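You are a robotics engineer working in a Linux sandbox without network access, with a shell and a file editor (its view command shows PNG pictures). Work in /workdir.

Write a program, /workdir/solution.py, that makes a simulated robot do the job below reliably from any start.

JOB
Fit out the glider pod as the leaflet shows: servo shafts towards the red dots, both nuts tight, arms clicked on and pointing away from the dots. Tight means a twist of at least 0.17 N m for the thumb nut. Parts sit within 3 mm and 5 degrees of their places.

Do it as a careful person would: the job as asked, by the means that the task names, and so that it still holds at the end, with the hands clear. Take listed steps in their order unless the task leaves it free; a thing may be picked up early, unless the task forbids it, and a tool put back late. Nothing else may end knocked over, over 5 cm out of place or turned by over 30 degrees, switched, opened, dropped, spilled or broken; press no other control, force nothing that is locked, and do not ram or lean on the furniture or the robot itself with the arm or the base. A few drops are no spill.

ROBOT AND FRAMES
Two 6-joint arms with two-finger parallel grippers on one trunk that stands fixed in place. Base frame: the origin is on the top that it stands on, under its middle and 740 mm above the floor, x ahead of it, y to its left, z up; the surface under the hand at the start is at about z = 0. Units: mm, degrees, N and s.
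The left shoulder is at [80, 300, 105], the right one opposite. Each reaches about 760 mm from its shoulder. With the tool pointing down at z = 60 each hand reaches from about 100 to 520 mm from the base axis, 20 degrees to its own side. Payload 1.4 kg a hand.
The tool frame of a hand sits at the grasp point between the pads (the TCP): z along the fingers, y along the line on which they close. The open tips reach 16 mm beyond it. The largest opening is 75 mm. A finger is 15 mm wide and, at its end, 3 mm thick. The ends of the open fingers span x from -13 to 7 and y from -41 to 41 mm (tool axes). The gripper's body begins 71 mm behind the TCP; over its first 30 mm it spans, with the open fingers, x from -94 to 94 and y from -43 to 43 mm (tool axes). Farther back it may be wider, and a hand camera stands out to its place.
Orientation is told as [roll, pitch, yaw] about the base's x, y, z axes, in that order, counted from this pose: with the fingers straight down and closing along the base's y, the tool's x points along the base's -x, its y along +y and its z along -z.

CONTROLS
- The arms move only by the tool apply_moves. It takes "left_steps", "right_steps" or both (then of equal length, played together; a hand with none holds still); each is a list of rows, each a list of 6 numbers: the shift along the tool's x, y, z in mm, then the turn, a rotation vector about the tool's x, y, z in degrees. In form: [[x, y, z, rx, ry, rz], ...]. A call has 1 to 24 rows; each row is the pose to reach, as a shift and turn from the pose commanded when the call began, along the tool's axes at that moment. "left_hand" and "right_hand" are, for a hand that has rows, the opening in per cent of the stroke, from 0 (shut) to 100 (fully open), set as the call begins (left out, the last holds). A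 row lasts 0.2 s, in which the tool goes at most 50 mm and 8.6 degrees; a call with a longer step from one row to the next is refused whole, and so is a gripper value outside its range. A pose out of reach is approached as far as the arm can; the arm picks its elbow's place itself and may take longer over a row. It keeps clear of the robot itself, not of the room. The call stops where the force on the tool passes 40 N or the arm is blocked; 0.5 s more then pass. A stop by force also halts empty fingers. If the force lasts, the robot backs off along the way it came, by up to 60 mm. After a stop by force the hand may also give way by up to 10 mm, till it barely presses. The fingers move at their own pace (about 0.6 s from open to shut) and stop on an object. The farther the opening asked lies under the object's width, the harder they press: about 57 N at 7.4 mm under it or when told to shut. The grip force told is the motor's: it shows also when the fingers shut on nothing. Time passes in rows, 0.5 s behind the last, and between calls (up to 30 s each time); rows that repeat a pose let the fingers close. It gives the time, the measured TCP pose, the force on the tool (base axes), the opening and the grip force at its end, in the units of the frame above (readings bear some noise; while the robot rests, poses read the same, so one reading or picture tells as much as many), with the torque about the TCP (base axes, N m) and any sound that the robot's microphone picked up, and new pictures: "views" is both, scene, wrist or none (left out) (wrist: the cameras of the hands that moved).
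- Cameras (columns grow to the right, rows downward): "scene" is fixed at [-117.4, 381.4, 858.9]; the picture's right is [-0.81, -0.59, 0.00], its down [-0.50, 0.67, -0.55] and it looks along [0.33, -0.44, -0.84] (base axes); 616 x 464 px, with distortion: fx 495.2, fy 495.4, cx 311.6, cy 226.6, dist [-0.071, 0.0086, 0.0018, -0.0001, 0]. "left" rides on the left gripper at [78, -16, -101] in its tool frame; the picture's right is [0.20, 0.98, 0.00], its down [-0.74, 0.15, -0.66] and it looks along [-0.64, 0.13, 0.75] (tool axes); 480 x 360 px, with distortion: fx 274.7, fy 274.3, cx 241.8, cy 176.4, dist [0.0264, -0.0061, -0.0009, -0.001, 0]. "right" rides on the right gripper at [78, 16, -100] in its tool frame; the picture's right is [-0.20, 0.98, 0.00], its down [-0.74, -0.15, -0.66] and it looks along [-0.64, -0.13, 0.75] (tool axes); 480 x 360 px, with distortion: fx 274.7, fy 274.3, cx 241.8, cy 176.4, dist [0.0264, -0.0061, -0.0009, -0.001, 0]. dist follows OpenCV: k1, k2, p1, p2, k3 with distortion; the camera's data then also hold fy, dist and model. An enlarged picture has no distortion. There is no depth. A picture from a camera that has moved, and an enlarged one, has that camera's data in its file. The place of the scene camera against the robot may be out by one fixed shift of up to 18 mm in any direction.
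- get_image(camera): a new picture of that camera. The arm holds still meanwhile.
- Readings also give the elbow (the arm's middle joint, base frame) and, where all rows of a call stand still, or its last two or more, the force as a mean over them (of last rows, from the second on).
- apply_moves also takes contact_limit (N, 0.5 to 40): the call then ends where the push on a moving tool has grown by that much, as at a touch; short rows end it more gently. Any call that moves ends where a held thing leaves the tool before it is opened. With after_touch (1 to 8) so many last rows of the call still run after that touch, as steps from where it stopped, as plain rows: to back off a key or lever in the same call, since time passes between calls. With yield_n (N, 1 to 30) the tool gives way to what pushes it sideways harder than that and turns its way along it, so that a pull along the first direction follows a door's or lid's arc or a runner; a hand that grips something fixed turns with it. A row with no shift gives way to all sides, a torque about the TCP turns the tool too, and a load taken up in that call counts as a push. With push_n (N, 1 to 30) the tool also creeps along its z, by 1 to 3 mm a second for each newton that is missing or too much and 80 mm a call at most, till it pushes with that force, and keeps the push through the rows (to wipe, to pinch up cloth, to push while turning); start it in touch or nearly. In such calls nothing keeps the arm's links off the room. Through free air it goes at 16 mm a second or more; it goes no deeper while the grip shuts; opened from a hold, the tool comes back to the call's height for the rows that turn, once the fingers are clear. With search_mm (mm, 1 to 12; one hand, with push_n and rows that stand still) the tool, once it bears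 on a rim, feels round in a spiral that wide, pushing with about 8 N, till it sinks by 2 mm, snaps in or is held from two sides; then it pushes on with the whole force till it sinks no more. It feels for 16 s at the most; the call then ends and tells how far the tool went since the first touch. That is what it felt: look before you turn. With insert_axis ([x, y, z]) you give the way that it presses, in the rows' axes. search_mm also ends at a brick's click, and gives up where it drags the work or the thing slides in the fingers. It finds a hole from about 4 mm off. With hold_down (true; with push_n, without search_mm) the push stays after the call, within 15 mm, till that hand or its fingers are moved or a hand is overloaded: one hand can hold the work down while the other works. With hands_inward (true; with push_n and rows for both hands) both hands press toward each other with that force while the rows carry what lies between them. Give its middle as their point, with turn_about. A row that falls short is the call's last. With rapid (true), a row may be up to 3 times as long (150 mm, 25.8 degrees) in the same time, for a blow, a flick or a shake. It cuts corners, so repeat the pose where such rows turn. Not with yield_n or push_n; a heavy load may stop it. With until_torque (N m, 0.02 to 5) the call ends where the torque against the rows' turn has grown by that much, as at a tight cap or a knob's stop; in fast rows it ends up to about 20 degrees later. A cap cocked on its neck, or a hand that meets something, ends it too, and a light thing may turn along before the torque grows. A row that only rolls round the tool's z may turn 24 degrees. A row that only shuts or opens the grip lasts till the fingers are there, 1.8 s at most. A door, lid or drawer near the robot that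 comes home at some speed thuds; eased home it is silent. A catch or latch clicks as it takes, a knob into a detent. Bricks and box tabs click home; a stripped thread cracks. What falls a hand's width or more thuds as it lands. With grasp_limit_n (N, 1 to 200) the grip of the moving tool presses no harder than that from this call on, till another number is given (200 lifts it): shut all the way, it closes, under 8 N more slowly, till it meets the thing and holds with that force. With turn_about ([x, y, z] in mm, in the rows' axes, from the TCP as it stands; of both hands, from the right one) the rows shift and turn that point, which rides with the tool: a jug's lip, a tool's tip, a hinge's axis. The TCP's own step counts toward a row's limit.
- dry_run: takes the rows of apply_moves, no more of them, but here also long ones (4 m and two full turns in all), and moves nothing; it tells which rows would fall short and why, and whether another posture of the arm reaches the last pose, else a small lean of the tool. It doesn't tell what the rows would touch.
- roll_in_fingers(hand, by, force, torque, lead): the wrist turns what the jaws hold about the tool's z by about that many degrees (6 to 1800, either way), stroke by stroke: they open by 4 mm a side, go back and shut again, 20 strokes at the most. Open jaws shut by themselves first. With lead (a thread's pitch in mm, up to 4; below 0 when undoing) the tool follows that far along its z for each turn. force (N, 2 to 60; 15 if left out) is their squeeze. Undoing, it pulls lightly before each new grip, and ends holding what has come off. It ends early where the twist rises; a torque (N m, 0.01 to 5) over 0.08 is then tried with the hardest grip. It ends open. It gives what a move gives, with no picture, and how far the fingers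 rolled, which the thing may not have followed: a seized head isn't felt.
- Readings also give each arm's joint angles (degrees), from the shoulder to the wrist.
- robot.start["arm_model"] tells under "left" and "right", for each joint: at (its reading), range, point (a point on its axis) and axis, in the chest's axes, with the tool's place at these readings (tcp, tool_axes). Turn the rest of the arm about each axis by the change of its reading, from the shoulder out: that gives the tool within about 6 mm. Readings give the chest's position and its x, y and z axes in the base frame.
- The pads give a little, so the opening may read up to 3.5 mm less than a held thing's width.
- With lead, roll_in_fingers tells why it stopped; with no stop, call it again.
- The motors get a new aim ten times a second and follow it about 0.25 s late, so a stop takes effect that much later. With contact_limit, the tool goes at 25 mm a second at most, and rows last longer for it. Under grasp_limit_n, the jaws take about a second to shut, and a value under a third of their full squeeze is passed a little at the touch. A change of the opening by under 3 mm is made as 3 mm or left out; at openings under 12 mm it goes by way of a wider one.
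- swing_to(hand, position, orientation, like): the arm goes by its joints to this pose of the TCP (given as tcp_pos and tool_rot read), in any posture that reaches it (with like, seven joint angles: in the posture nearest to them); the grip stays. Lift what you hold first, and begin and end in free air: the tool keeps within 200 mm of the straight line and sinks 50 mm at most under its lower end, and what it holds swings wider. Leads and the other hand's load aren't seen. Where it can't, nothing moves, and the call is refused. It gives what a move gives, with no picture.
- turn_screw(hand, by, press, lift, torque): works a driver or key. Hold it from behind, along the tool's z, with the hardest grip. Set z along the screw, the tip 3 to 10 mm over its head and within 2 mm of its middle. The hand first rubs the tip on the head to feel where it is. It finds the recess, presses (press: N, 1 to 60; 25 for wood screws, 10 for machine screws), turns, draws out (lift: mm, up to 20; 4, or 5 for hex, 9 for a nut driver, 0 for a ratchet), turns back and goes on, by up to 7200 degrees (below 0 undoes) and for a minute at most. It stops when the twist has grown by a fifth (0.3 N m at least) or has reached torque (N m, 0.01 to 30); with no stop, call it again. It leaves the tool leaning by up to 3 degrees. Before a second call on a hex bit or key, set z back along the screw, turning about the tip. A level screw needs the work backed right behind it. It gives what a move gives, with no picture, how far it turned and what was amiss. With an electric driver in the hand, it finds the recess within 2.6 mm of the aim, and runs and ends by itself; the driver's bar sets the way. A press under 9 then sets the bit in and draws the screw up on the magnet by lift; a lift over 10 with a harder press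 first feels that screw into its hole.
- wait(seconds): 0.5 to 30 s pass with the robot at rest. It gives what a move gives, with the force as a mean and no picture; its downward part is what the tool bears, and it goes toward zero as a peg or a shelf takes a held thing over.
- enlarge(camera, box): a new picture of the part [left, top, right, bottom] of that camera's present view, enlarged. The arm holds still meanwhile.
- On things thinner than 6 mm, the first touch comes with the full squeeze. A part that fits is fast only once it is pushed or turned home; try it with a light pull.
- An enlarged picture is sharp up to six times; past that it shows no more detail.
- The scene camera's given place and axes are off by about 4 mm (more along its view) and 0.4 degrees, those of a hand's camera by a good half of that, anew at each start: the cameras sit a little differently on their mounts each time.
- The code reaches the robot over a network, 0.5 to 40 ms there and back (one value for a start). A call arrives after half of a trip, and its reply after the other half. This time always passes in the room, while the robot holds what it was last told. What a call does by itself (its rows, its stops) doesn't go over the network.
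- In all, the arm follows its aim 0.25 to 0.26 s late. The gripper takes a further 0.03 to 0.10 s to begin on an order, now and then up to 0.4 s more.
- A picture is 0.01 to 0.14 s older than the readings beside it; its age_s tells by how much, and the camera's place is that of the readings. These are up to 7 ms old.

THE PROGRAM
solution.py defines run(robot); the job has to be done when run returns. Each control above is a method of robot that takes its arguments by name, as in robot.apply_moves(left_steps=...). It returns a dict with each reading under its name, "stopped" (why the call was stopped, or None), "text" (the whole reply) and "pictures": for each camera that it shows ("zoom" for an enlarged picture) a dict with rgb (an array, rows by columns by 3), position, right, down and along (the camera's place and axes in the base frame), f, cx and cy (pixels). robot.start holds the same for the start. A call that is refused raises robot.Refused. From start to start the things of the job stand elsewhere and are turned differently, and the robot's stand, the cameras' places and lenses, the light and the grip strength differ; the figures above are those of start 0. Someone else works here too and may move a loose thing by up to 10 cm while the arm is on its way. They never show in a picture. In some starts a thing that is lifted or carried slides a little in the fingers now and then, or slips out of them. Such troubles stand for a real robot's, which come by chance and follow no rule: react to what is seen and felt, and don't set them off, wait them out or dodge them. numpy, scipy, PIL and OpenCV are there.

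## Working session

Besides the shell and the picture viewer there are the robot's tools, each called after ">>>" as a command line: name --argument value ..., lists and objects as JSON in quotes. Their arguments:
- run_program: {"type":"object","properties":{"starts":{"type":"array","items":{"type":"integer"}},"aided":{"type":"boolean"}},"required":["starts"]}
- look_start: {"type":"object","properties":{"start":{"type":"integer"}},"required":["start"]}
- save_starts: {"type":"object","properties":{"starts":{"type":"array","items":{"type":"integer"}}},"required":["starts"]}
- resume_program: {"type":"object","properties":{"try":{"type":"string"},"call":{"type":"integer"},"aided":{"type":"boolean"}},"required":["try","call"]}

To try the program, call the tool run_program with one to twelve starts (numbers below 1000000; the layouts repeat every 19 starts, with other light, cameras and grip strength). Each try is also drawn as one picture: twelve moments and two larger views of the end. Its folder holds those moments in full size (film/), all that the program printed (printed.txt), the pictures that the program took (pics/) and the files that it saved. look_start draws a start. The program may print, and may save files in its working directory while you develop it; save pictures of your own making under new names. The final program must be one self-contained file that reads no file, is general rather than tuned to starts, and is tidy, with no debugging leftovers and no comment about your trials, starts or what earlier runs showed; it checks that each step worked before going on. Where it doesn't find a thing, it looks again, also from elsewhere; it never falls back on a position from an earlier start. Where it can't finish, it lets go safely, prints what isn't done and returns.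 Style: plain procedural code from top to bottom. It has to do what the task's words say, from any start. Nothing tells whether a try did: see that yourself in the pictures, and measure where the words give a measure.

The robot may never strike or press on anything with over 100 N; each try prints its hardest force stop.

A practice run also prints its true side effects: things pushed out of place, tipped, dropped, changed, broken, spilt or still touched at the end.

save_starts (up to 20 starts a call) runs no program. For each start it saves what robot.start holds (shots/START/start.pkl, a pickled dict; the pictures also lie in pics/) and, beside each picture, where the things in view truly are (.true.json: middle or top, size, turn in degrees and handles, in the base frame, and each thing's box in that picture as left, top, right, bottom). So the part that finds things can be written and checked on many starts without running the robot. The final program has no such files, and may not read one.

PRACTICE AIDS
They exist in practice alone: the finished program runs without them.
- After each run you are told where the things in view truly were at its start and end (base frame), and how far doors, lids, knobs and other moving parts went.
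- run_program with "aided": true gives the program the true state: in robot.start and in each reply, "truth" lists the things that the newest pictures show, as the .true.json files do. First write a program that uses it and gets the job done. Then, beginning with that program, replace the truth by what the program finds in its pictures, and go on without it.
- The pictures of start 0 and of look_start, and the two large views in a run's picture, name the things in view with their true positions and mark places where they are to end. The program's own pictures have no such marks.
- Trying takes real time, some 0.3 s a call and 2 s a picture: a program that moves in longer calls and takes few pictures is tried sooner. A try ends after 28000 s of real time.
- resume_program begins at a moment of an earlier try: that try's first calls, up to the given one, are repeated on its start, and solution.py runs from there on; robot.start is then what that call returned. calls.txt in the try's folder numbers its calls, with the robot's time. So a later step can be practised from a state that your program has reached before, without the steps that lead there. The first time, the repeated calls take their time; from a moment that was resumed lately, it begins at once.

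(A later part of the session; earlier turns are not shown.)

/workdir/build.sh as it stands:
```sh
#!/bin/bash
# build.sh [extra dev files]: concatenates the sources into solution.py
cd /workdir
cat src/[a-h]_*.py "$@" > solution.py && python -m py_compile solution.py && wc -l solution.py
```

```bash
cd /workdir && cat src/e_find.py
```

```text
# ---------------------------------------------------------------- looking

STATIONS = [(0, 270, 150, 0), (-20, 170, 150, -50), (20, 170, 150, -50), (40, 270, 150, -50), (60, 270, 150, 0),
            (70, 170, 150, 100), (20, 170, 150, 50), (-20, 170, 150, 100)]


def look(job, hand, point=None, half=40):
    """The view of the hand's camera and, with a point, the part within half mm of it enlarged."""
    take_readings(hand, job.robot.wait(seconds=0.5))
    tool = true_tool(hand)
    views = [new_view(job.robot.get_image(camera=hand.name)["pictures"][hand.name], tool @ hand.mount)]
    if point is not None:
        seen = carried(inv(views[0].camera), point)
        size = np.clip(half * views[0].fx / max(seen[2], 50), 30, 150) * np.array([4 / 3, 1])
        middle = np.clip(pixels(views[0], seen), size, np.array(views[0].rgb.shape[1::-1]) - 1 - size)
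        box = [int(value) for value in (*(middle - size), *(middle + size))]
        views.append(new_view(job.robot.enlarge(camera=hand.name, box=box)["pictures"]["zoom"], views[0].camera))
    for view in views:
        view.hidden = covered_by_hand(view, tool, hand.width)
        view.hand, view.posture, view.read = hand, chain(hand, hand.joints), hand.read
    return views


def find_mount(job, hand):
    """Finds where the camera sits on the gripper from the open fingers in its pictures."""
    views = []
    for inward, radius, height, roll in STATIONS[:3]:
        travel(job, hand, station(hand, inward, radius, height, roll), opening=75)
        views += look(job, hand, carried(true_tool(hand), (0, 0, 0)), 45)
    for view in views:
        view.camera, view.hidden = hand.mount, None
    fingers = fit(views, finger_outline(hand.width), np.eye(4), (4, 4, 5, 0.3, 0.3, 0.3), 7)
    if fingers.share < 0.4:
        raise Unfinished("the %s camera doesn't show the fingers" % hand.name)
    hand.mount = inv(fingers.pose) @ hand.mount


def survey(job, hand, turned=0):
    """Views of the table from all stations."""
    views = []
    park_other(job, hand)
    for inward, radius, height, roll in STATIONS:
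        if travel(job, hand, station(hand, inward + turned, radius, height, roll), opening=4):
            views += look(job, hand)
    park(job, hand)
    return views


# ---------------------------------------------------------------- the pod as the arms' common measure

def new_thing(kind, pose, state, lie=None):
    """A thing that is doubtful, loose, held or fitted."""
    return SimpleNamespace(kind=kind, pose=pose, state=state, lie=lie, score=0, in_hand=None)


def forget(job, thing):
    job.things = [other for other in job.things if other is not thing]


def landmarks(job):
    """The outline of the pod with all that is fitted to it."""
    rows = []
    for thing in job.things:
        if thing.state == "fitted":
            part, place = OUTLINES[thing.kind].copy(), inv(job.pod.pose) @ thing.pose
            part[:, 9] += place[2, 3]
            part[:, 0:3] = carried(place, part[:, 0:3])
            part[:, 3:9] = (part[:, 3:9].reshape(-1, 3) @ place[:3, :3].T).reshape(-1, 6)
            rows.append(part)
    return np.vstack(rows)


def note_sighting(job, view, pod_seen):
    """Keeps where the hand was for a view that showed the pod at this pose."""
    tool = job.pod.pose @ inv(pod_seen) @ view.camera @ inv(view.hand.mount)
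    view.hand.sightings = view.hand.sightings[-24:] + [(view.posture, view.read, tool)]


def refresh(views):
    """Gives the views the camera poses that the arms' errors, as now known, lead to."""
    for view in views:
        view.camera = true_pose(view.hand, view.posture, view.read) @ view.hand.mount


def relocate(job, views, reach=3.0):
    """Corrects the hand's true pose by where its views show the pod. Tells whether they do."""
    hand = views[0].hand
    pod = fit(views, landmarks(job), job.pod.pose, (2, 2, 2, 0.5, 0.5, 0.5), reach, solids_of(job.things),
              inv(job.pod.pose) @ true_tool(hand))
    if pod.share < 0.55 or pod.hits < 60:
        return False
    note_sighting(job, views[0], pod.pose)
    hand.patch = job.pod.pose @ inv(pod.pose) @ hand.patch
    refresh(views)
    if hand.held:
        hand.held.pose = true_tool(hand) @ hand.held.in_hand
    return True


def pods_in(views):
    """For each view that shows the pod, the view and the pod's pose in it."""
    found = []
    for view in views:
        fits = [one for one in spot(view, "pod", 0, (10, 10, 15, 4, 4, 8)) if one.share > 0.7 and one.hits > 100]
        if fits:
            found.append((view, max(fits, key=lambda one: one.hits).pose))
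    return found


def find_pod(job, views):
    found = pods_in(views)
    if not found:
        return False
    first = found[0][1]
    x, y, _, _, _, turn = np.median([as_step(inv(levelled(first)) @ levelled(pose)) for _, pose in found], 0)
    job.pod = new_thing("pod", shifted(*first[:2, 3], rz=yaw_of(first)) @ shifted(x, y, rz=turn), "fitted")
    job.things.append(job.pod)
    for view, pose in found:
        note_sighting(job, view, pose)
    return True


def measure_arm(job, hand):
    """Shows the pod to the hand's camera in several postures and works out the arm's errors from that."""
    views = []
    calibrate(hand)
    for along, roll, lean in ((60, -55, 0), (-40, -90, 0), (0, -20, 20), (-60, 15, 0), (40, 55, 0), (80, 90, 15), (0, 30, 0)):
        point = carried(job.pod.pose, (0, along * hand.side, 128))
        azimuth = bearing(hand, point)
        pose = shifted(*point, rz=azimuth) @ shifted(ry=-lean) @ shifted(rz=-hand.side * roll) @ DOWN
        if travel(job, hand, lifted(hand, pose, 110), opening=75):
            views += look(job, hand)
            for view, seen in pods_in(views[-1:]):
                if apart(seen, job.pod.pose) < 40:
                    note_sighting(job, view, seen)
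                    calibrate(hand)
    if len(hand.sightings) < 3:
        raise Unfinished("the %s camera doesn't find the pod" % hand.name)
    park(job, hand)
    return views


# ---------------------------------------------------------------- the loose things and the room between them

# The share of its outline that must show: to be sure of a thing from afar, and to know it again from near.
SURE = {"servo": 0.66, "frame": 0.75, "battery": 0.88, "nut": 0.68, "arm": 0.85}
KNOWN = {"servo": 0.54, "frame": 0.62, "battery": 0.75, "nut": 0.5, "arm": 0.64}
RESTS = {"frame": 16, "arm": 16}   # the height of the holders that these wait on


def set_heights(job, heights):
    job.heights, job.wide_heights = heights, widened(heights, 8)
    job.free_distance = CELL * cv2.distanceTransform((heights == 0).astype(np.uint8), cv2.DIST_L2, 3)


def strike_off(job, thing):
    """Takes a thing off the map, leaving what it rested on."""
    under = np.any([footprint(pose, half + 12) for pose, half in solids_at(thing.kind, thing.pose)], 0)
    rest = thing.pose[2, 3] * (thing.pose[2, 3] > 9 and not thing.lie)
    job.clear[LEVELS >= rest] |= under
    set_heights(job, np.where(under, np.minimum(job.heights, rest), job.heights))


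def map_table(job, views):
    """Maps how high things stand on the table, which is where no view sees through to it, and where the leaflet is."""
    cells = np.indices(MAP_SHAPE).transpose(1, 2, 0) * CELL + MAP_CORNER
    for view in views:
        rgb = cv2.GaussianBlur(view.rgb, (0, 0), 1.0)
        table = cv2.erode(table_colour(rgb).astype(np.uint8), np.ones((7, 7), np.uint8))
        for k, level in enumerate(LEVELS):
            seen = carried(inv(view.camera), np.dstack([cells, np.full(MAP_SHAPE, level)]))
            uv = pixels(view, seen).astype(np.float32)
            shown = (seen[..., 2] > 50) & (norm(seen, axis=2) < 600) & in_sight(view, uv)
            job.shown[k] |= shown
            job.clear[k] |= shown & (cv2.remap(table, uv, None, cv2.INTER_NEAREST) > 0)
            if not level:
                job.bright |= shown & (cv2.remap(rgb, uv, None, cv2.INTER_LINEAR)[..., 0] > 135)
    filled = job.shown & ~job.clear
    filled[3:] = np.logical_and.accumulate(filled[3:])   # nothing floats higher than this
    set_heights(job, np.where(job.shown[0], (filled * (LEVELS[:, None, None] + 5.0)).max(0), LEVELS[-1] + 5))
    strike_off(job, job.pod)   # its solids tell its shape better
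    pod_x, pod_y = job.pod.pose[:2, 3]
    sheet = job.bright & filled[0] & (cells[..., 0] > pod_x + 170) & (abs(cells[..., 1] - pod_y) < 300)
    sheet = cv2.morphologyEx(sheet.astype(np.uint8), cv2.MORPH_CLOSE, np.ones((3, 3), np.uint8))
    sheet = cv2.morphologyEx(sheet, cv2.MORPH_OPEN, np.ones((7, 13), np.uint8))
    if sheet.any():
        cv2.fillConvexPoly(sheet, cv2.convexHull(cv2.findNonZero(sheet)), 1)
        job.leaflet_distance = CELL * cv2.distanceTransform(1 - np.maximum.accumulate(sheet), cv2.DIST_L2, 3)


def behind_pod(job, points, eye):
    return behind(points, eye, solids_at("pod", job.pod.pose))


def settled(job, view, kind, pose):
    """A level pose for a fitted one. The size of a nut or an arm tells its distance poorly: what it rests on tells it better."""
    around = pixels(view, carried(inv(view.camera) @ pose, circle(0, 0, 15, 13, ANY, count=24)[:, :3]))
    columns, rows = np.clip(around, 0, np.array(view.rgb.shape[1::-1]) - 1).astype(int).T
    table = table_colour(view.rgb)[rows, columns] & in_sight(view, around)
    bare, height = (table | behind_pod(job, on_plane(view, around, 0), view.camera[:3, 3])).sum() >= 18, pose[2, 3]
    if kind == "arm" and not 8 < height < DECK or kind == "nut" and (bare and height < 30 or height < 0):
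        rest = DECK + 15.5 if kind == "arm" and height > 8 else 0
        sight = carried(pose, (0, 0, 13)) - view.camera[:3, 3]
        pose = shifted(*sight * (np.clip(height, rest - 2, rest + 1) - height) / sight[2]) @ pose
    return levelled(pose)


def spot_anywhere(job, view, kind):
    """The fits of this kind on its holder and, where the map shows nothing that could bear it, on the table."""
    if kind not in RESTS:
        return spot(view, kind)
    return [one for floor in (RESTS[kind], 0) for one in spot(view, kind, floor)
            if (on_map(job.heights, one.pose[:3, 3]) > 10) == (floor > 0) or kind == "frame" and floor]


def note(job, view, kind, fits, leeway=0.14):
    """Adds fits of this kind to the things known; those that fall short of sure by no more than the leeway as doubtful."""
    for one in fits:
        taken = one.share < SURE[kind] - 0.14 and clearance(job, carried(one.pose, [(0, 0, 5)])) < 12
        if one.share < SURE[kind] - leeway or one.hits < 0.45 * len(OUTLINES[kind]) or taken:
            continue
        same = [t for t in job.things if t.kind == kind and apart(t.pose, one.pose) < (32 if t.lie else 16)]
        if not same:
            same = [new_thing(kind, one.pose, "doubtful")]
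            job.things += same
        thing, score = same[0], one.hits * one.share / norm(view.camera[:3, 3] - one.pose[:3, 3])
        if thing.state == "doubtful" and one.share > SURE[kind]:
            thing.state, thing.score = "loose", 0
        if thing.state in ("doubtful", "loose") and score > thing.score:
            thing.pose, thing.score = settled(job, view, kind, one.pose), score


def notice(job, views, kinds=tuple(SURE), leeway=0.14):
    """Adds the loose things that the views show to those known."""
    for view in views:
        for kind in kinds:
            note(job, view, kind, spot_anywhere(job, view, kind), leeway)


def circle_round(job, hand, point, height, opening):
    """The views of a point from three sides."""
    park_other(job, hand)
    views = []
    for roll in (-75, 0, 75):
        end = lifted(hand, shifted(*point[:2], height, rz=bearing(hand, point) + roll) @ shifted(-45) @ DOWN)
        if end is None or clearance(job, carried(posed(hand, end), hand_points(75))) < 12:
            continue
        if passable(job, hand, np.linspace(hand.joints, end, 7)[1:]) and travel(job, hand, end, opening):
            views.append(look(job, hand, point, 55))
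    return views


def examine(job, hand, kind, point, views):
    """Looks closely, where the hand can, at what the views show at this point; and adds it to the things if it is of this kind."""
    views = [enlarged for _, enlarged in circle_round(job, hand, point, 110, 75)] or views
    one = lie_at(views, kind, point)
    if one.share < (0.55 if one.lie else 0.3) or on_map(job.heights, carried(one.pose, CENTRES[kind])) > 0:
        return
    if not one.lie:   # its outline tells better than its shape which way round it stands
        fits = [fit(views, OUTLINES[kind], guess, (3, 3, 2, 0.05, 0.05, 8), 4, solids_at(kind, guess))
                for guess in (one.pose, one.pose @ shifted(rz=180))]
        one.pose = levelled(max(fits, key=lambda fitted: fitted.hits).pose)
    job.things = [thing for thing in job.things if thing.state != "doubtful" or apart(thing.pose, one.pose) > 25]
    job.things.append(new_thing(kind, one.pose, "loose", one.lie))
    job.things[-1].score = np.inf


def search(job, hand, kind, views):
    """Examines what the views show of this kind's colour and shape where the table was bare, and notices the rest."""
    tried = []
    for view in views if kind in LIES else []:
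        for point in blobs(view, kind):
            known = clearance(job, point[None]) < 8 or behind(point[None], view.camera[:3, 3], solids_of(job.things))[0]
            if known or on_map(job.heights, point) > 0 or any(norm(point - other) < 20 for other in tried):
                continue
            tried.append(point)
            showing = [other for other in views if shows(other, point)][:4] or [view]
            one = lie_at(showing, kind, point)
            if one.share > 0.3:
                examine(job, hand, kind, carried(one.pose, CENTRES[kind]), showing)
    notice(job, views)


def look_around(job, hand, thing):
    """Finds out where and how a thing lies that has got away, or may have tumbled."""
    if thing.lie or thing.kind in LIES and thing.pose[2, 3] < 6:
        forget(job, thing)
        if thing.state == "loose":
            strike_off(job, thing)
    point = thing.pose[:3, 3] * (1, 1, 0)
    search(job, hand, thing.kind, [whole for whole, _ in circle_round(job, hand, point, 135, 4)])


def take_stock(job):
    """Finds the pod, measures both arms against it, and finds the parts."""
    views = []
    for hand in job.hands:
        find_mount(job, hand)
        views += survey(job, hand)
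    if not find_pod(job, views):
        views += [view for hand in job.hands for view in survey(job, hand, 12)]
        if not find_pod(job, views):
            raise Unfinished("the pod is not to be seen")
    for hand in job.hands:
        views += measure_arm(job, hand)
    refresh(views)
    map_table(job, views)
    notice(job, views)
```

```bash
cd /workdir && cat src/f_handle.py
```

```text
# ---------------------------------------------------------------- choosing a grip

# For each kind: the tool's turn on it, its width there, the fingertips' height on it and how little that grip is liked.
GRIPS = {
    "servo": [(0, 20, 29.5, 0), (180, 20, 29.5, 1), (90, 54, 20, 3), (270, 54, 20, 3)],
    "frame": [(0, 56, -1, 0), (180, 56, -1, 0)],
    "nut": [(turn, 24, 4.5, 0) for turn in range(0, 360, 20)],
    "arm": [(0, 11.6, 4.5, 0), (180, 11.6, 4.5, 4)],
    "battery": [(0, 29, 19, 0), (180, 29, 19, 0), (90, 52, 19, 3), (270, 52, 19, 3)],
}
# For a tumbled thing's x, y and z axes: the point between pads that close along it, and its width there.
PINCHES = {
    "servo": [((0, 0, 28), 54), ((0, 0, 22), 20), ((-7, 0, 19.5), 39)],
    "nut": [((0, 0, 9.2), 24), ((0, 0, 9.2), 24), ((0, 0, 6.5), 13)],
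    "arm": [((-10.5, 0, 8), 33), ((0, 0, 5), 11.6), ((0, 0, 5), 10)],
    "battery": [((0, 0, 14.5), 52), ((0, 0, 14.5), 29), ((0, 0, 14.5), 29)],
}
COUNTS = {"servo": 3, "frame": 1, "nut": 2, "arm": 3, "battery": 1}
HEIGHTS = {"servo": 46, "frame": 4, "nut": 13, "arm": 10, "battery": 29}
DEPTHS = {"servo": 27, "frame": 17, "nut": 12.5, "arm": 4.5, "battery": 14.5}   # from the first touch to its place
SHUT, WIDEST = 3, 61   # under the one opening the fingers are empty, over the other they jam between the pod's sides
FLAT = ("nut", "arm", "battery")   # one view can't tell their depth from their tilt: both are kept unless they have slid
TURNS = {"servo": [0], "frame": [0, 180], "nut": range(0, 360, 20), "arm": [0], "battery": [0, 180]}


def goals(pod):
    """The leaflet's steps: each part's kind and its pose on the pod."""
    steps = [("servo", shifted(0, y, DECK - 27.1)) for y in POCKETS] + [("frame", shifted(z=DECK + 2.2, rz=90))]
    steps += [("nut", shifted(0, y, DECK + 6.1)) for y in STUDS] + [("arm", shifted(10.1, y, DECK + 14.5)) for y in POCKETS]
    return [(kind, pod @ pose) for kind, pose in steps + [("battery", shifted(0, BAY, DECK - 14.3, rz=90))]]


def grips_for(kind, spare):
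    """The grips on an upright thing, with the fingers opened so many mm wider than it."""
    grips = []
    for turn, width, height, cost in GRIPS[kind]:
        for lean in [0, 12, -12, 24, -24, 34] + [-37] * (kind == "nut"):
            pose = shifted(z=height + 0.08 * abs(lean), rz=turn) @ shifted(ry=-lean) @ shifted(z=15) @ DOWN
            grips.append(SimpleNamespace(pose=pose, lean=lean, width=width, opening=min(75, width + spare),
                                         over=HEIGHTS[kind] - height + 8, play=2, cost=cost + abs(lean) / 5))
    return sorted(grips, key=lambda grip: grip.cost)


def tumbled_grips(kind, lie, spare):
    """The grips that close along a level axis of a tumbled thing, with the pads' lowest corner under it."""
    pose, grips = at_rest(kind, lie.turn), []
    top = carried(pose, np.vstack(SHAPES[kind]))[:, 2].max()
    for axis, (point, width) in zip(pose[:3, :3].T, PINCHES[kind]):
        x, y, z = carried(pose, point)
        tips, heading = max(0.8, z - 7), np.degrees(np.arctan2(axis[1], axis[0]))
        for turn in (heading - 90, heading + 90) if abs(axis[2]) < 0.1 else ():
            for lean in (0, 15, -15, 25, -25, 34, -34, 42, 50):
                tool = shifted(x, y, tips, rz=turn) @ shifted(ry=-lean) @ DOWN @ shifted(-np.clip(lean / 6, -4.4, 4.4), 0, -15)
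                grips.append(SimpleNamespace(pose=inv(pose) @ tool, lean=lean, width=width, opening=min(75, width + spare),
                                             over=top - tips + 8, play=7, cost=abs(lean) / 10 + width / 20))
    return grips


def touches(thing):
    """The ways to set the shut fingers' tips on top of a thing."""
    x, y, _ = carried(thing.pose, CENTRES[thing.kind])
    top = carried(thing.pose, np.vstack(SHAPES[thing.kind]))[:, 2].max()
    return [SimpleNamespace(pose=inv(thing.pose) @ shifted(x, y, top, rz=turn) @ shifted(ry=-lean) @ shifted(z=15) @ DOWN,
                            lean=lean, width=0, opening=4, over=15, cost=abs(lean) / 10)
            for turn in range(0, 360, 30) for lean in (0, 20, -20, -38)]


def reaches(hand, tool, lift, margin):
    return solve(hand, raised(tool, lift), margin) is not None and solve(hand, tool, margin + 1) is not None


def allowed(job, hand, tool, grip):
    """Tells whether the robot would take the open fingers down to this pose and a little past it, with its other arm out of the way."""
    if min(norm(tool[:2, 3] - place) for place in [(0, 0)] + [one.points[0, :2] for one in job.hands]) > 240:
        return True
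    park_other(job, hand)
    if abs(hand.width - grip.opening) > 3 and not hand.held:
        travel(job, hand, lifted(hand, true_tool(hand)), grip.opening)
    over, near, end = lifted(hand, tool), solve(hand, raised(tool, grip.over), 0), solve(hand, shifted(-2, 0, -2) @ tool, 0)
    return all(joints is not None for joints in (over, near, end)) and passable(
        job, hand, [*np.linspace(hand.joints, over, 7)[1:], *np.linspace(over, near, 4)[1:], end])


def unseen(job, kind, pose, eye):
    """The share of a thing beside the pod that the pod hides from the eye."""
    return behind_pod(job, carried(pose, OUTLINES[kind][:, :3]), eye).mean() if pose[2, 3] < 30 else 0


def pick_cost(job, hand, thing, pose, grip, margin=2.5, most=np.inf):
    """How awkward it is to take the thing at this pose with this grip; infinite where it can't be done, or passes the most."""
    tool, points = pose @ grip.pose, hand_points(grip.opening)
    points, rear = carried(tool, points), carried(tool, points[points[:, 2] < -20])
    low = points[points[:, 2] < 10]
    clutter = max(0, 5 - on_map(job.free_distance, low).min()) if len(low) else 0
    eye = carried(raised(tool, grip.over), CAMERA_PLACE[hand.name])
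    cost = 0.5 * clutter + 0.6 * np.clip((on_map(job.wide_heights, rear) - rear[:, 2]).max(), 0, 10)
    cost += 8 * unseen(job, thing.kind, pose, eye)
    if rear[:, 2].min() < 1.5 or cost > most or not reaches(hand, tool, grip.over, margin):
        return np.inf
    room = clearance(job, points, thing)
    cost += 0.8 * max(0, 10 - room) + 2 * max(0, 4 - room)
    return grip.cost + cost if room > 1 and cost <= most and allowed(job, hand, tool, grip) else np.inf


def fitting_pose(job, hand, thing, goal, grip, margin=2.5):
    """The goal, turned as the thing's shape allows, that this hand and grip reach best; or None."""
    if thing.kind == "nut" and grip.lean or thing.kind == "servo" and grip.width > 20:
        return None
    poses = [goal @ shifted(rz=turn) for turn in TURNS[thing.kind]]
    poses.sort(key=lambda pose: abs(wrapped(yaw_of(pose @ grip.pose @ DOWN) - bearing(hand, goal[:3, 3]))))
    tool = poses[0] @ grip.pose
    if reaches(hand, tool, max(DEPTHS[thing.kind] + 6, grip.over), margin) and clearance(job, carried(tool, BODY)) > 5:
        return poses[0]
    return None


def free_places(job, thing, middle):
    """Places on the table with room for the thing; those near a middle and with room to spare come first."""
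    places = np.array([(x, y, 0) for x in range(90, 480, 15) for y in range(-420, 421, 15)], float)
    room = np.minimum(on_map(job.free_distance, places) - (27 if thing.kind in ("nut", "arm") else 37),
                      clearances(job, places + (0, 0, 10), thing) - 42)
    chosen = []
    for k in np.argsort(norm(places - middle, axis=1) - 1.5 * np.minimum(room, 25)):
        if room[k] > 0 and all(norm(places[k] - other) > 40 for other in chosen):
            chosen.append(places[k])
    return chosen


def failures(job, hand, tool):
    """How often this hand has failed with the part when it came from this side."""
    return sum(other is hand and norm(as_step(inv(tool) @ pose)[3:]) < 11 for other, pose in job.tried)


def ranked(job, thing, pose, grips, most=np.inf):
    """The cost, hand and grip of all that can take the thing at this pose, the best first; what has failed counts less."""
    holds = [(pick_cost(job, hand, thing, pose, grip, most=most) + 3 * failures(job, hand, pose @ grip.pose), hand, grip)
             for hand in job.hands for grip in grips]
    return sorted((one for one in holds if one[0] < np.inf), key=lambda one: one[0])


def put_downs(job, thing, holds, turn, places):
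    """The ways to take the thing by one of these holds and set it down at one of the places with this turn from upright."""
    resting = at_rest(thing.kind, turn)
    for place in places:
        for cost, hand, grip in holds:
            for roll in (0, 45, -45, 70, -70, 95, -95):
                pose = shifted(*place, rz=bearing(hand, place) + roll - yaw_of(resting @ grip.pose @ DOWN)) @ resting
                if pick_cost(job, hand, thing, pose, grip, 4, 2.9) < np.inf:
                    yield SimpleNamespace(thing=thing, hand=hand, grip=grip, pose=pose, aim="stop", cost=cost + 20)


def plan_turn(job, thing, spare):
    """How to turn a tumbled thing toward upright; failing that, how to bring it where there is room, or the other hand gets it."""
    grips, after = tumbled_grips(thing.kind, thing.lie, spare), thing.lie.after
    turning = [grip for grip in grips if carried(at_rest(thing.kind, after) @ grip.pose, hand_points(75))[:, 2].min() > -1.5]
    places, passing = free_places(job, thing, thing.pose[:3, 3]), None
    spins = range(0, 360, 30) if thing.kind == "nut" and tilt_of(thing.pose) < 1 else [0]   # upside down, it is alike from all sides
    for pose in [thing.pose @ shifted(rz=spin) for spin in spins]:
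        for way in put_downs(job, thing, ranked(job, thing, pose, turning, 3), after, places):
            thing.pose = pose
            return way
    holds = ranked(job, thing, thing.pose, grips)
    holds = [next(one for one in holds if one[1] is hand) for hand in job.hands if any(one[1] is hand for one in holds)]
    for way in put_downs(job, thing, holds, thing.lie.turn, places):
        if any(put_downs(job, thing, ranked(job, thing, way.pose, turning, 1.5), after, places)):
            return way
        if not passing and len(holds) == 1 and any(hand is not way.hand for _, hand, _ in ranked(job, thing, way.pose, grips, 1.5)):
            passing = way
    return passing


def steep(thing, grip):
    """Tells whether the hand leans too far to see where an arm's hub is, and to push it on straight."""
    return thing.kind == "arm" and abs(grip.lean) > 25


def plan_carry(job, thing, goal, spare):
    """How to bring an upright thing to the goal; failing a good way, to where it can be gripped for that, or at least more easily."""
    grips, direct, passing = grips_for(thing.kind, spare), None, None
    holds = ranked(job, thing, thing.pose, grips)
    for cost, hand, grip in sorted(holds, key=lambda hold: steep(thing, hold[2])):
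        pose = fitting_pose(job, hand, thing, goal, grip)
        if pose is not None:
            direct = SimpleNamespace(thing=thing, hand=hand, grip=grip, pose=pose, aim="fit", cost=cost)
            break
    if thing.kind == "frame" or direct and not steep(thing, direct.grip) and direct.cost - direct.grip.cost < holds[0][0] + 6.5:
        return direct
    plain = [grip for grip in grips if grip.lean in (0, 12)]
    fitting = [(hand, grip) for hand in job.hands for grip in plain if fitting_pose(job, hand, thing, goal, grip, 4) is not None]
    places = free_places(job, thing, (thing.pose[:3, 3] + goal[:3, 3]) / 2 - (60, 0, 0))
    for way in put_downs(job, thing, holds[:3], (0, 0, 0), places):
        if any(pick_cost(job, hand, thing, way.pose, grip, 7, 3) < 3.5 for hand, grip in fitting):
            return way
        if not passing and holds[0][0] > 3 and any(pick_cost(job, way.hand, thing, way.pose, grip, 7, 1) < 2 for grip in plain):
            passing = way
    return direct or passing


def plan_drag(job, thing):
    """How to draw a thing that the fingers can't get round over the table, into the open."""
    centre, corners = carried(thing.pose, CENTRES[thing.kind]) * (1, 1, 0), carried(thing.pose, np.vstack(SHAPES[thing.kind]))
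    holds, least = ranked(job, thing, thing.pose, touches(thing)), min(3, clearance(job, corners, thing) - 1)
    for place in free_places(job, thing, centre):
        shifts = np.linspace(0, place - centre, 8)[1:]
        open_way = clearance(job, np.vstack([corners + shift for shift in shifts]), thing) > least
        if 25 < norm(place - centre) < 130 and open_way and not on_map(job.heights, centre + shifts[3:]).any():
            for cost, hand, grip in holds[:6]:
                if all(pick_cost(job, hand, thing, shifted(*shift) @ thing.pose, grip) < np.inf for shift in shifts[::3]):
                    return SimpleNamespace(thing=thing, hand=hand, grip=grip, pose=shifted(*place - centre) @ thing.pose,
                                           aim="drag", cost=cost + 60)
    return None


def plan(job, thing, goal):
    """How to go on with the thing: hand, grip, the pose to bring it to, and whether that is to fit, stop or drag it there."""
    for spare, cost in ((19, 0), (9, 10)):
        way = plan_turn(job, thing, spare) if thing.lie and thing.lie.after else plan_carry(job, thing, goal, spare)
        if way:
            way.cost += cost
            return way
    on_table = thing.lie or thing.kind in LIES and thing.pose[2, 3] < 6
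    return plan_drag(job, thing) if on_table and thing.state == "loose" else None


# ---------------------------------------------------------------- picking up and putting down

def middle_of(thing):
    return carried(thing.pose, (0, 0, 0.7 * HEIGHTS[thing.kind]))


def find_tumbled(view, thing):
    """Corrects a tumbled thing's pose across the line of sight. Tells whether it is where it was thought to be."""
    if not shows(view, middle_of(thing)):
        return True
    one = aligned(ballots_for([view], thing.kind)[0], thing.kind, thing.pose)
    if one.share < 0.4 or norm(one.pose[:3, 3] - thing.pose[:3, 3]) > 8:
        return False
    thing.pose = one.pose
    return True


def find_again(job, hand, thing):
    """Looks closely at a loose thing and corrects its pose. Tells whether it is, as far as shows, where it was thought to be."""
    views = look(job, hand, middle_of(thing), 75 if thing.kind == "frame" else 38)
    if thing.lie:
        return find_tumbled(views[1], thing)
    guesses, spotted = [(thing.pose, 4), (thing.pose, 8)], spot_anywhere(job, views[0], thing.kind)
    for one in spotted:
        turn = yaw_of(inv(one.pose) @ thing.pose)
        if apart(one.pose, thing.pose) < 15 and (thing.kind == "nut" or abs(turn) < 15):
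            guesses.append((levelled(one.pose) @ shifted(rz=turn if thing.kind == "nut" else 0), 2))
    if thing.kind in RESTS:   # its neighbours on the holder show better from here than from afar
        note(job, views[0], thing.kind, [one for one in spotted if 30 < apart(one.pose, thing.pose) < 120], 0)
    fits = [fit(views, OUTLINES[thing.kind], guess, (5, 5, 4, 0.05, 0.05, 8), reach, solids_at(thing.kind, guess))
            for guess, reach in guesses]
    best = max(fits, key=lambda one: one.hits)
    if best.share > KNOWN[thing.kind] and best.hits > 0.5 * len(OUTLINES[thing.kind]):
        thing.pose, thing.state, thing.score = settled(job, views[1], thing.kind, best.pose), "loose", np.inf
        return True
    if thing.state == "loose" and unseen(job, thing.kind, thing.pose, views[0].camera[:3, 3]) > 0.3:
        return True
    forget(job, thing)
    return False


def find_held(hand, views):
    """Corrects how the held thing sits in the fingers, down which it may have slid. Tells whether it is there."""
    thing = hand.held
    views = [SimpleNamespace(**{**vars(view), "hidden": None}) for view in views]
    pivot = inv(thing.in_hand) @ shifted(z=10)
    tries = [(0, (3, 0.6, 3, 0.7, 4, 0.7), 2.5, 4)]
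    if thing.kind in FLAT:
        tries = [(0, (1, 1, 0.02, 0.1, 0.05, 4), 2.5, 1.2), (0, (3, 1, 3, 0.3, 4, 4), 3, 4)]
    best, needed, outlines = None, KNOWN[thing.kind] - 0.16, [OUTLINES[thing.kind]]
    if thing.kind == "nut":   # the yellow pod behind it leaves its rim no telling colour
        needed, outlines = 0.3, outlines + [nut_outline(ANY)]
    for sunk, spread, reach, shift in tries + [(sunk, (4, 1, 4, 1, 8, 4), 6, 20) for sunk in (0, 6)]:
        guess = raised(thing.pose, -sunk)
        fits = [fit(views, outline, guess, spread, reach, solids_at(thing.kind, guess), pivot) for outline in outlines]
        one = max(fits, key=lambda fitted: fitted.share)
        moved = one.pose[:3, 3] - thing.pose[:3, 3]
        if one.share > needed and norm(moved) < shift and moved[2] < 4:
            best, needed = one.pose, one.share + 0.2
    if best is not None:
        thing.pose, thing.in_hand = best, inv(true_tool(hand)) @ best
    return best is not None


def holding(hand, grip):
    return grip.width - 5 < hand.width < grip.width + 3


def hover(job, hand, tool, grip):
    """Takes the other arm out of the way and this open hand high over a pose. Tells whether it got there."""
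    park_other(job, hand)
    calibrate(hand)
    return travel(job, hand, lifted(hand, tool), grip.opening)


def come_near(job, hand, tool, grip):
    """Takes the fingers to just above what they are to grip at this pose. Tells whether they got there."""
    over = solve(hand, raised(tool, grip.over), 1)
    if over is None or not follow(job, hand, between(hand, hand.joints, over), pace=15):
        return False
    return true_tool(hand)[2, 3] < tool[2, 3] + grip.over + 9


def grasp(job, hand, tool, grip):
    """Lowers the fingers to this pose and shuts them, anew if they end too high or too low. Tells whether they hold."""
    glide(job, hand, raised(tool, 5), 8)
    for _ in range(4):
        glide(job, hand, tool, 3)
        if norm(true_tool(hand)[:3, 3] - tool[:3, 3]) > grip.play + 3:
            break
        stand(job, hand, 1, 0)
        found = holding(hand, grip)
        if found and abs(true_tool(hand)[2, 3] - tool[2, 3]) < grip.play:
            return True
        stand(job, hand, 1, grip.opening)
        if not found:
            break
    rise(job, hand, grip.over + 6)
    return False


def approach(job, way):
    """Brings the fingers close over the thing, by sight. Tells whether it is there."""
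    thing, hand, grip = way.thing, way.hand, way.grip
    if not hover(job, hand, thing.pose @ grip.pose, grip):
        return False
    _, down, depth = carried(inv(true_tool(hand) @ hand.mount), middle_of(thing))
    if abs(down) < 0.52 * depth and not thing.lie and not find_again(job, hand, thing):
        return False
    for _ in range(3):
        if not come_near(job, hand, thing.pose @ grip.pose, grip) or not find_again(job, hand, thing):
            return False
        if apart(true_tool(hand), thing.pose @ grip.pose) < 3:
            return True
    return False


def drag(job, way):
    """Presses lightly on the thing and draws it over the table."""
    thing, hand = way.thing, way.hand
    if approach(job, way):
        strike_off(job, thing)
        glide(job, hand, thing.pose @ way.grip.pose, 3)
        push(job, hand, 4)
        tool, thing.pose = true_tool(hand), way.pose
        end = shifted(*(way.pose @ way.grip.pose - tool)[:2, 3]) @ tool
        glide(job, hand, end, 6, push_n=4, insert_axis=(-tool[2, :3]).tolist())
        ease_off(job, hand)
        rise(job, hand, way.grip.over)


def lift_off(job, hand, tool, grip):
    """Lifts the held thing over this pose, or lets go where it is fast to something. Tells whether it came along."""
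    gripped_at = true_tool(hand)[2, 3]
    for _ in range(3):
        glide(job, hand, raised(tool, grip.over + 2), 6)
        if true_tool(hand)[2, 3] > gripped_at + grip.over / 2:
            return holding(hand, grip)
        if stand(job, hand, 2)[hand.name + "_ft_force"][2] < -12:
            break
    rise(job, hand, -grip.over)
    let_go(job, hand, grip)
    return False


def pick(job, way):
    """Takes the thing and lifts it a little. Tells whether the hand holds it."""
    thing, hand, grip = way.thing, way.hand, way.grip
    if not approach(job, way):
        return False
    way.origin, tool = thing.pose, thing.pose @ grip.pose
    if not grasp(job, hand, tool, grip):
        return False
    strike_off(job, thing)
    thing.state, thing.in_hand, hand.held = "held", inv(true_tool(hand)) @ thing.pose, thing
    thing.in_hand[1, 3] = inv(grip.pose)[1, 3]   # the fingers have centred it
    if thing.lie and not thing.lie.after:
        thing.lie = None
    return lift_off(job, hand, tool, grip) and (bool(thing.lie) or find_held(hand, look(job, hand, middle_of(thing), 45)))


def let_go(job, hand, grip):
    """Opens the fingers and takes them up off the thing."""
    if hand.held:
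        hand.held.state, hand.held = "loose", None
    stand(job, hand, 1, min(grip.width + 12, WIDEST))
    above = raised(true_tool(hand), grip.over + 8)
    for _ in range(3):
        glide(job, hand, above, 6)
        if true_tool(hand)[2, 3] > above[2, 3] - 6:
            break


def swing_down(job, hand):
    """Lets a servo arm that stands on its tip swing between lightly shut fingers, till its hub is on the table."""
    pose, path = hand.held.pose, [true_tool(hand)]
    hub, tip = carried(pose, [(0, 0, 5), (-27, 0, 8)])
    for angle in range(12, 73, 12):   # the hand leans less as it sinks
        shift = carried(turned_about(tip, angle * pose[:3, 1]), hub) - hub - (0, 0, 3)
        path.append(shifted(*shift) @ turned_about(hub, -0.4 * angle * pose[:3, 1]) @ path[0])
    stand(job, hand, 3, 0, grasp_limit_n=3)
    trace(job, hand, path, 3)
    stand(job, hand, 1, hand.width + 8, grasp_limit_n=200)


def put_down(job, way, pose):
    """Sets the held thing down at this pose, unless the hand lands on something first. Tells whether it is upright there."""
    thing, hand = way.thing, way.hand
    if not travel(job, hand, solve(hand, raised(pose @ way.grip.pose, way.grip.over), 0.5)) or hand.width < SHUT:
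        return False
    if not thing.lie:
        find_held(hand, look(job, hand, middle_of(thing), 45))
    tool = pose @ inv(thing.in_hand)
    if not glide(job, hand, raised(tool, 5), 6) and hand.width < SHUT:
        return False
    glide(job, hand, raised(tool, -4), 2)
    if true_tool(hand)[2, 3] > tool[2, 3] + 6 and pose is not way.origin:
        set_heights(job, np.maximum(job.heights, 5.0 * footprint(pose, np.full(3, 10))))   # this place isn't chosen again
        rise(job, hand, way.grip.over)
        return False
    if thing.kind == "arm" and pose[2, 0] > 0.9:
        swing_down(job, hand)
    let_go(job, hand, way.grip)
    if thing.lie:
        return False
    thing.pose = levelled(thing.pose)
    return find_again(job, hand, thing)
```

```bash
cd /workdir && cat src/g_fit.py src/h_main.py
```

```text
# ---------------------------------------------------------------- fitting the parts

PITCH, TIGHT = 0.8, 0.3   # of the thumb nuts, in mm and N m
# How far over its place a part stands when the fingers have brought it in, how far at most, and the push that gets it there.
ENTERED = {"servo": (1.8, 6, 10), "frame": (1.8, 5, 10), "nut": (6.5, 7.5, 6), "arm": (2.2, 2.2, 8), "battery": (1.5, 5, 10)}


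def line_up(job, hand, pose):
    """Brings the held thing down to a pose close over the pod, by sight of both. Tells whether it could see them."""
    located, thing = False, hand.held
    stops = [shifted(z=height) for height in (8, 4, 2, 0, 0, 0)]
    if thing.kind == "frame":   # it hides the pod, which is therefore looked at from beside
        stops.insert(0, shifted(-55, 0, 10))
    for stop in stops:
        glide(job, hand, stop @ pose @ inv(thing.in_hand), 8)
        views = look(job, hand, middle_of(thing), 45)
        if not find_held(hand, views):
            return False
        located |= relocate(job, views)
        miss = as_step(inv(pose) @ thing.pose)
        if stop[2, 3] < 4 and norm(miss[:2]) < 0.6 and abs(miss[3:]).max() < 0.6:
            break
    return located


def height_over(way):
    return way.thing.pose[2, 3] - way.pose[2, 3]


def snapped(job):
    """Tells whether a servo arm was heard to snap on, and not to pop off after that."""
    sounds = " ".join(job.heard)
    return max(sounds.rfind("snap"), sounds.rfind("click")) > sounds.rfind("pop")


def enter(job, way):
    """Lowers the part into its place, feeling for it where it keeps landing on a rim. Tells whether it went in."""
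    hand, kind = way.hand, way.thing.kind
    snug, slack, force = ENTERED[kind]
    for attempt in range(5):
        if not holding(hand, way.grip) or not line_up(job, hand, raised(way.pose, DEPTHS[kind] + 2)):
            return False
        job.heard = []
        rise(job, hand, snug - 5.5 - height_over(way), 2.5)
        if height_over(way) > snug:
            push(job, hand, force)
        if height_over(way) > slack and attempt:
            push(job, hand, force, search_mm=4)
        ease_off(job, hand)
        sunk = height_over(way) < slack + attempt * (kind == "arm")   # how high an arm sits in the fingers shows poorly
        if snapped(job) and kind == "arm" or sunk and apart(way.thing.pose, way.pose) < 4:
            return holding(hand, way.grip)
        rise(job, hand, DEPTHS[kind] + 12 - height_over(way), 4)
    return False


def click_on(job, way):
    """Pushes the arm down its shaft till it snaps. Tells whether it did; if not, it is lifted off again."""
    hand = way.hand
    for force, options in ((14, {}), (20, {}), (8, {"search_mm": 3}), (23, {})):
        if not snapped(job) and holding(hand, way.grip):
            push(job, hand, force, **options)
    ease_off(job, hand)
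    if snapped(job):
        return True
    lift_off(job, hand, true_tool(hand), way.grip)
    return False


def roll_range(hand, tool):
    """How far the tool can roll from this pose, backward and forward."""
    limits = []
    for step in (-5, 5):
        angle = 0
        while abs(angle) < 80 and solve(hand, tool @ shifted(rz=angle + step), 3) is not None:
            angle += step
        limits.append(angle)
    return limits


def roll_of(hand, tool):
    return yaw_of(inv(tool) @ true_tool(hand))


def roll_to(job, hand, tool, angle, **options):
    """Rolls about the axis of this pose to an angle from it. Tells whether it got there."""
    start = roll_of(hand, tool)
    angles = np.linspace(start, angle, int(abs(angle - start) / 7) + 2)[1:]
    path = [solve(hand, tool @ shifted(rz=one), 0) for one in angles]
    return follow(job, hand, [joints for joints in path if joints is not None], **options)


def twist(job, hand, turn):
    """Rolls the tool by a few degrees. Gives the torque against it."""
    return act(job, hand, [(0, 0, 0, 0, 0, turn)] * 4)[hand.name + "_moment"][2]


def screw_down(job, way):
    """Turns the nut that the hand holds on its stud, stroke by stroke. Tells whether it got tight."""
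    hand, height = way.hand, height_over(way)
    back, forth = roll_range(hand, raised(way.pose, height / 2) @ way.grip.pose)
    hand.held, way.thing.state, idle = None, "loose", []
    for _ in range(3600 // (forth - back) + 2):
        tool = raised(way.pose, height) @ way.grip.pose
        start = roll_of(hand, tool)
        free = roll_to(job, hand, raised(tool, -1), forth, until_torque=0.15)
        if free:
            idle.append(twist(job, hand, 1))
        while not free and roll_of(hand, tool) < forth and holding(hand, way.grip):
            if twist(job, hand, 3) > np.median(idle or [0.1]) + TIGHT:
                return True
        height = max(0, height - PITCH * (roll_of(hand, tool) - start) / 360)
        stand(job, hand, 1, way.grip.width + 10)
        roll_to(job, hand, tool, back)
        glide(job, hand, tool @ shifted(rz=back))
        stand(job, hand, 1, 0)
        if not holding(hand, way.grip):
            break
    return False


def in_place(job, hand, thing, goal):
    """Looks how a part lies on the pod, if need be from several sides. Tells whether that is as it should."""
    play, tilt = 1.5 if thing.kind == "battery" else 0.1, 0.1 if thing.kind in FLAT else 2
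    tool = true_tool(hand)
    for turn in (0, 25, -25):
        if turn and not travel(job, hand, lifted(hand, tool @ shifted(rz=turn))):
            continue
        thing.pose = goal
        views = look(job, hand, carried(goal, (0, 0, HEIGHTS[thing.kind])), 45)
        relocate(job, views)
        fits = [fit(views, OUTLINES[thing.kind], goal, (play, play, 3, tilt, tilt, 3), reach, solids_of(job.things)) for reach in (3, 1.5)]
        one = max(fits, key=lambda fitted: fitted.hits)
        thing.pose, miss = one.pose, as_step(inv(goal) @ one.pose)
        if one.share > KNOWN[thing.kind] - 0.05 and norm(miss[:2]) < 2.8 and abs(miss[2]) < 2.2 and abs(miss[3:]).max() < 4:
            return True
    return False


def tighten_again(job, way):
    """Takes hold of a nut on its stud anew and turns it on, twice if need be. Tells whether it is tight and in its place."""
    thing, hand, tool = way.thing, way.hand, way.pose @ way.grip.pose
    for _ in range(2):
        if hover(job, hand, tool, way.grip) and come_near(job, hand, raised(tool, 5), way.grip):
            relocate(job, look(job, hand, middle_of(thing), 45))
            thing.pose = raised(way.pose, np.clip(height_over(way), 0, 6))
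            if grasp(job, hand, thing.pose @ way.grip.pose, way.grip):
                tight = screw_down(job, way)
                let_go(job, hand, way.grip)
                if in_place(job, hand, thing, way.pose) and tight:
                    return True
    return False


def install(job, way):
    """Takes the held part to the pod and makes it fast. Tells whether it is in its place."""
    thing, hand = way.thing, way.hand
    over = lifted(hand, raised(way.pose, DEPTHS[thing.kind] + 14) @ inv(thing.in_hand), 0)
    if not travel(job, hand, over) or not enter(job, way) or thing.kind == "arm" and not click_on(job, way):
        return False
    tight = thing.kind != "nut" or screw_down(job, way)
    let_go(job, hand, way.grip)
    return in_place(job, hand, thing, way.pose) and tight or thing.kind == "nut" and tighten_again(job, way)


# ---------------------------------------------------------------- the job

def choose(job, kind, goal):
    """The best way to bring a loose part of this kind to the goal; where there is none, it looks around anew."""
    for turned in (6, -10, 14, None):
        loose = [thing for thing in job.things if thing.kind == kind and thing.state == "loose"]
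        doubtful = [thing for thing in job.things if thing.kind == kind and thing.state == "doubtful"]
        for things in ([thing for thing in loose if apart(thing.pose, goal) < 20], loose, doubtful):
            ways = [way for way in (plan(job, thing, goal) for thing in things) if way]
            if ways:
                return min(ways, key=lambda way: way.cost)
        if turned is not None:
            for hand in job.hands:
                views = survey(job, hand, turned)
                map_table(job, views)
                search(job, hand, kind, views)
                if turned != 6:
                    notice(job, views, [kind], SURE[kind] - KNOWN[kind] + 0.04)
    raise Unfinished("no %s is to be found within reach" % kind)


def empty_hand(job, way):
    """Sets down what is still in the fingers, or forgets what has left them."""
    thing, hand = way.thing, way.hand
    if hand.held and hand.width > SHUT:
        ease_off(job, hand)
        if thing.kind == "arm" and not thing.lie:   # it is safer on the table than on its holder's thin peg
            spares = put_downs(job, thing, [(0, hand, way.grip)], (0, 0, 0), free_places(job, thing, thing.pose[:3, 3]))
            way.origin = next((spare.pose for spare in spares), way.origin)
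    for _ in range(2):
        if hand.held and hand.width > SHUT:
            put_down(job, way, way.origin)
    if hand.held and hand.width > SHUT:
        raise Unfinished("the %s can't be set down" % thing.kind)
    if hand.held:
        forget(job, thing)
        hand.held = None


def fit_part(job, kind, goal):
    """Brings one part to its place, by stops on the table where it needs another grip. Gives the way that did it."""
    job.tried = []
    for _ in range(16):
        way = job.way = choose(job, kind, goal)
        attempt = way.hand, way.thing.pose @ way.grip.pose
        if way.aim == "drag":
            drag(job, way)
        elif not pick(job, way):
            job.tried.append(attempt)
        elif way.aim == "fit":
            if install(job, way):
                way.thing.state = "fitted"
                return way
            job.tried.append(attempt)
        elif put_down(job, way, way.pose):
            continue
        empty_hand(job, way)
        look_around(job, way.hand, way.thing)
    raise Unfinished("the %s doesn't go into its place" % kind)


def fit_out(job):
    """Takes the leaflet's steps in their order, and looks at the end whether all that shows is still in its place."""
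    ways = []
    for kind, goal in goals(job.pod.pose):
        ways.append(fit_part(job, kind, goal))
        nuts = [way for way in ways if way.thing.kind == "nut"]
        if kind == "nut" and len(nuts) == len(STUDS):   # the frame settles under the second nut, which may slacken the first
            if not tighten_again(job, nuts[0]):
                raise Unfinished("the first nut doesn't stay tight")
            nuts[0].thing.state = "fitted"
    for way in ways[len(POCKETS):-1]:
        if not hover(job, way.hand, way.pose @ way.grip.pose, way.grip) or not in_place(job, way.hand, way.thing, way.pose):
            way.thing.state = "loose"
    if any(way.thing.state != "fitted" for way in ways):
        raise Unfinished("not all parts are seen to have stayed in their places")


def new_job(robot):
    return SimpleNamespace(
        robot=robot, hands=[new_hand(robot.start, name) for name in ("left", "right")], things=[], heard=[], tried=[], way=None,
        shown=np.zeros((len(LEVELS), *MAP_SHAPE), bool), clear=np.zeros((len(LEVELS), *MAP_SHAPE), bool),
        bright=np.zeros(MAP_SHAPE, bool), leaflet_distance=np.full(MAP_SHAPE, 500.0))


def run(robot):
    job = new_job(robot)
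    try:
        take_stock(job)
        fit_out(job)
        print("The pod is fitted out.")
    except (Unfinished, robot.Refused) as trouble:
        fitted = [thing.kind for thing in job.things if thing.state == "fitted"]
        missing = ["%s (%d)" % (kind, count - fitted.count(kind)) for kind, count in COUNTS.items() if fitted.count(kind) < count]
        print("Stopped: %s. Not fitted: %s." % (trouble, ", ".join(missing)))
    for hand in job.hands:
        try:
            if hand.held:
                empty_hand(job, job.way)
            park(job, hand)
        except (Unfinished, robot.Refused) as trouble:
            print("The %s hand stays where it is: %s." % (hand.name, trouble))
```

```bash
cd /workdir && ./build.sh && cp solution.py tmp/solution_plain_050.py && grep -n "print(\|open(\|pickle\|truth" solution.py
```

```text
1921 solution.py
694:def footprint(pose, half):
850:        heights = np.maximum(heights, footprint(pose, half) * carried(pose, BOX * half)[:, 2].max())
1069:    under = np.any([footprint(pose, half + 12) for pose, half in solids_at(thing.kind, thing.pose)], 0)
1643:        set_heights(job, np.maximum(job.heights, 5.0 * footprint(pose, np.full(3, 10))))   # this place isn't chosen again
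1910:        print("The pod is fitted out.")
1914:        print("Stopped: %s. Not fitted: %s." % (trouble, ", ".join(missing)))
1921:            print("The %s hand stays where it is: %s." % (hand.name, trouble))
```

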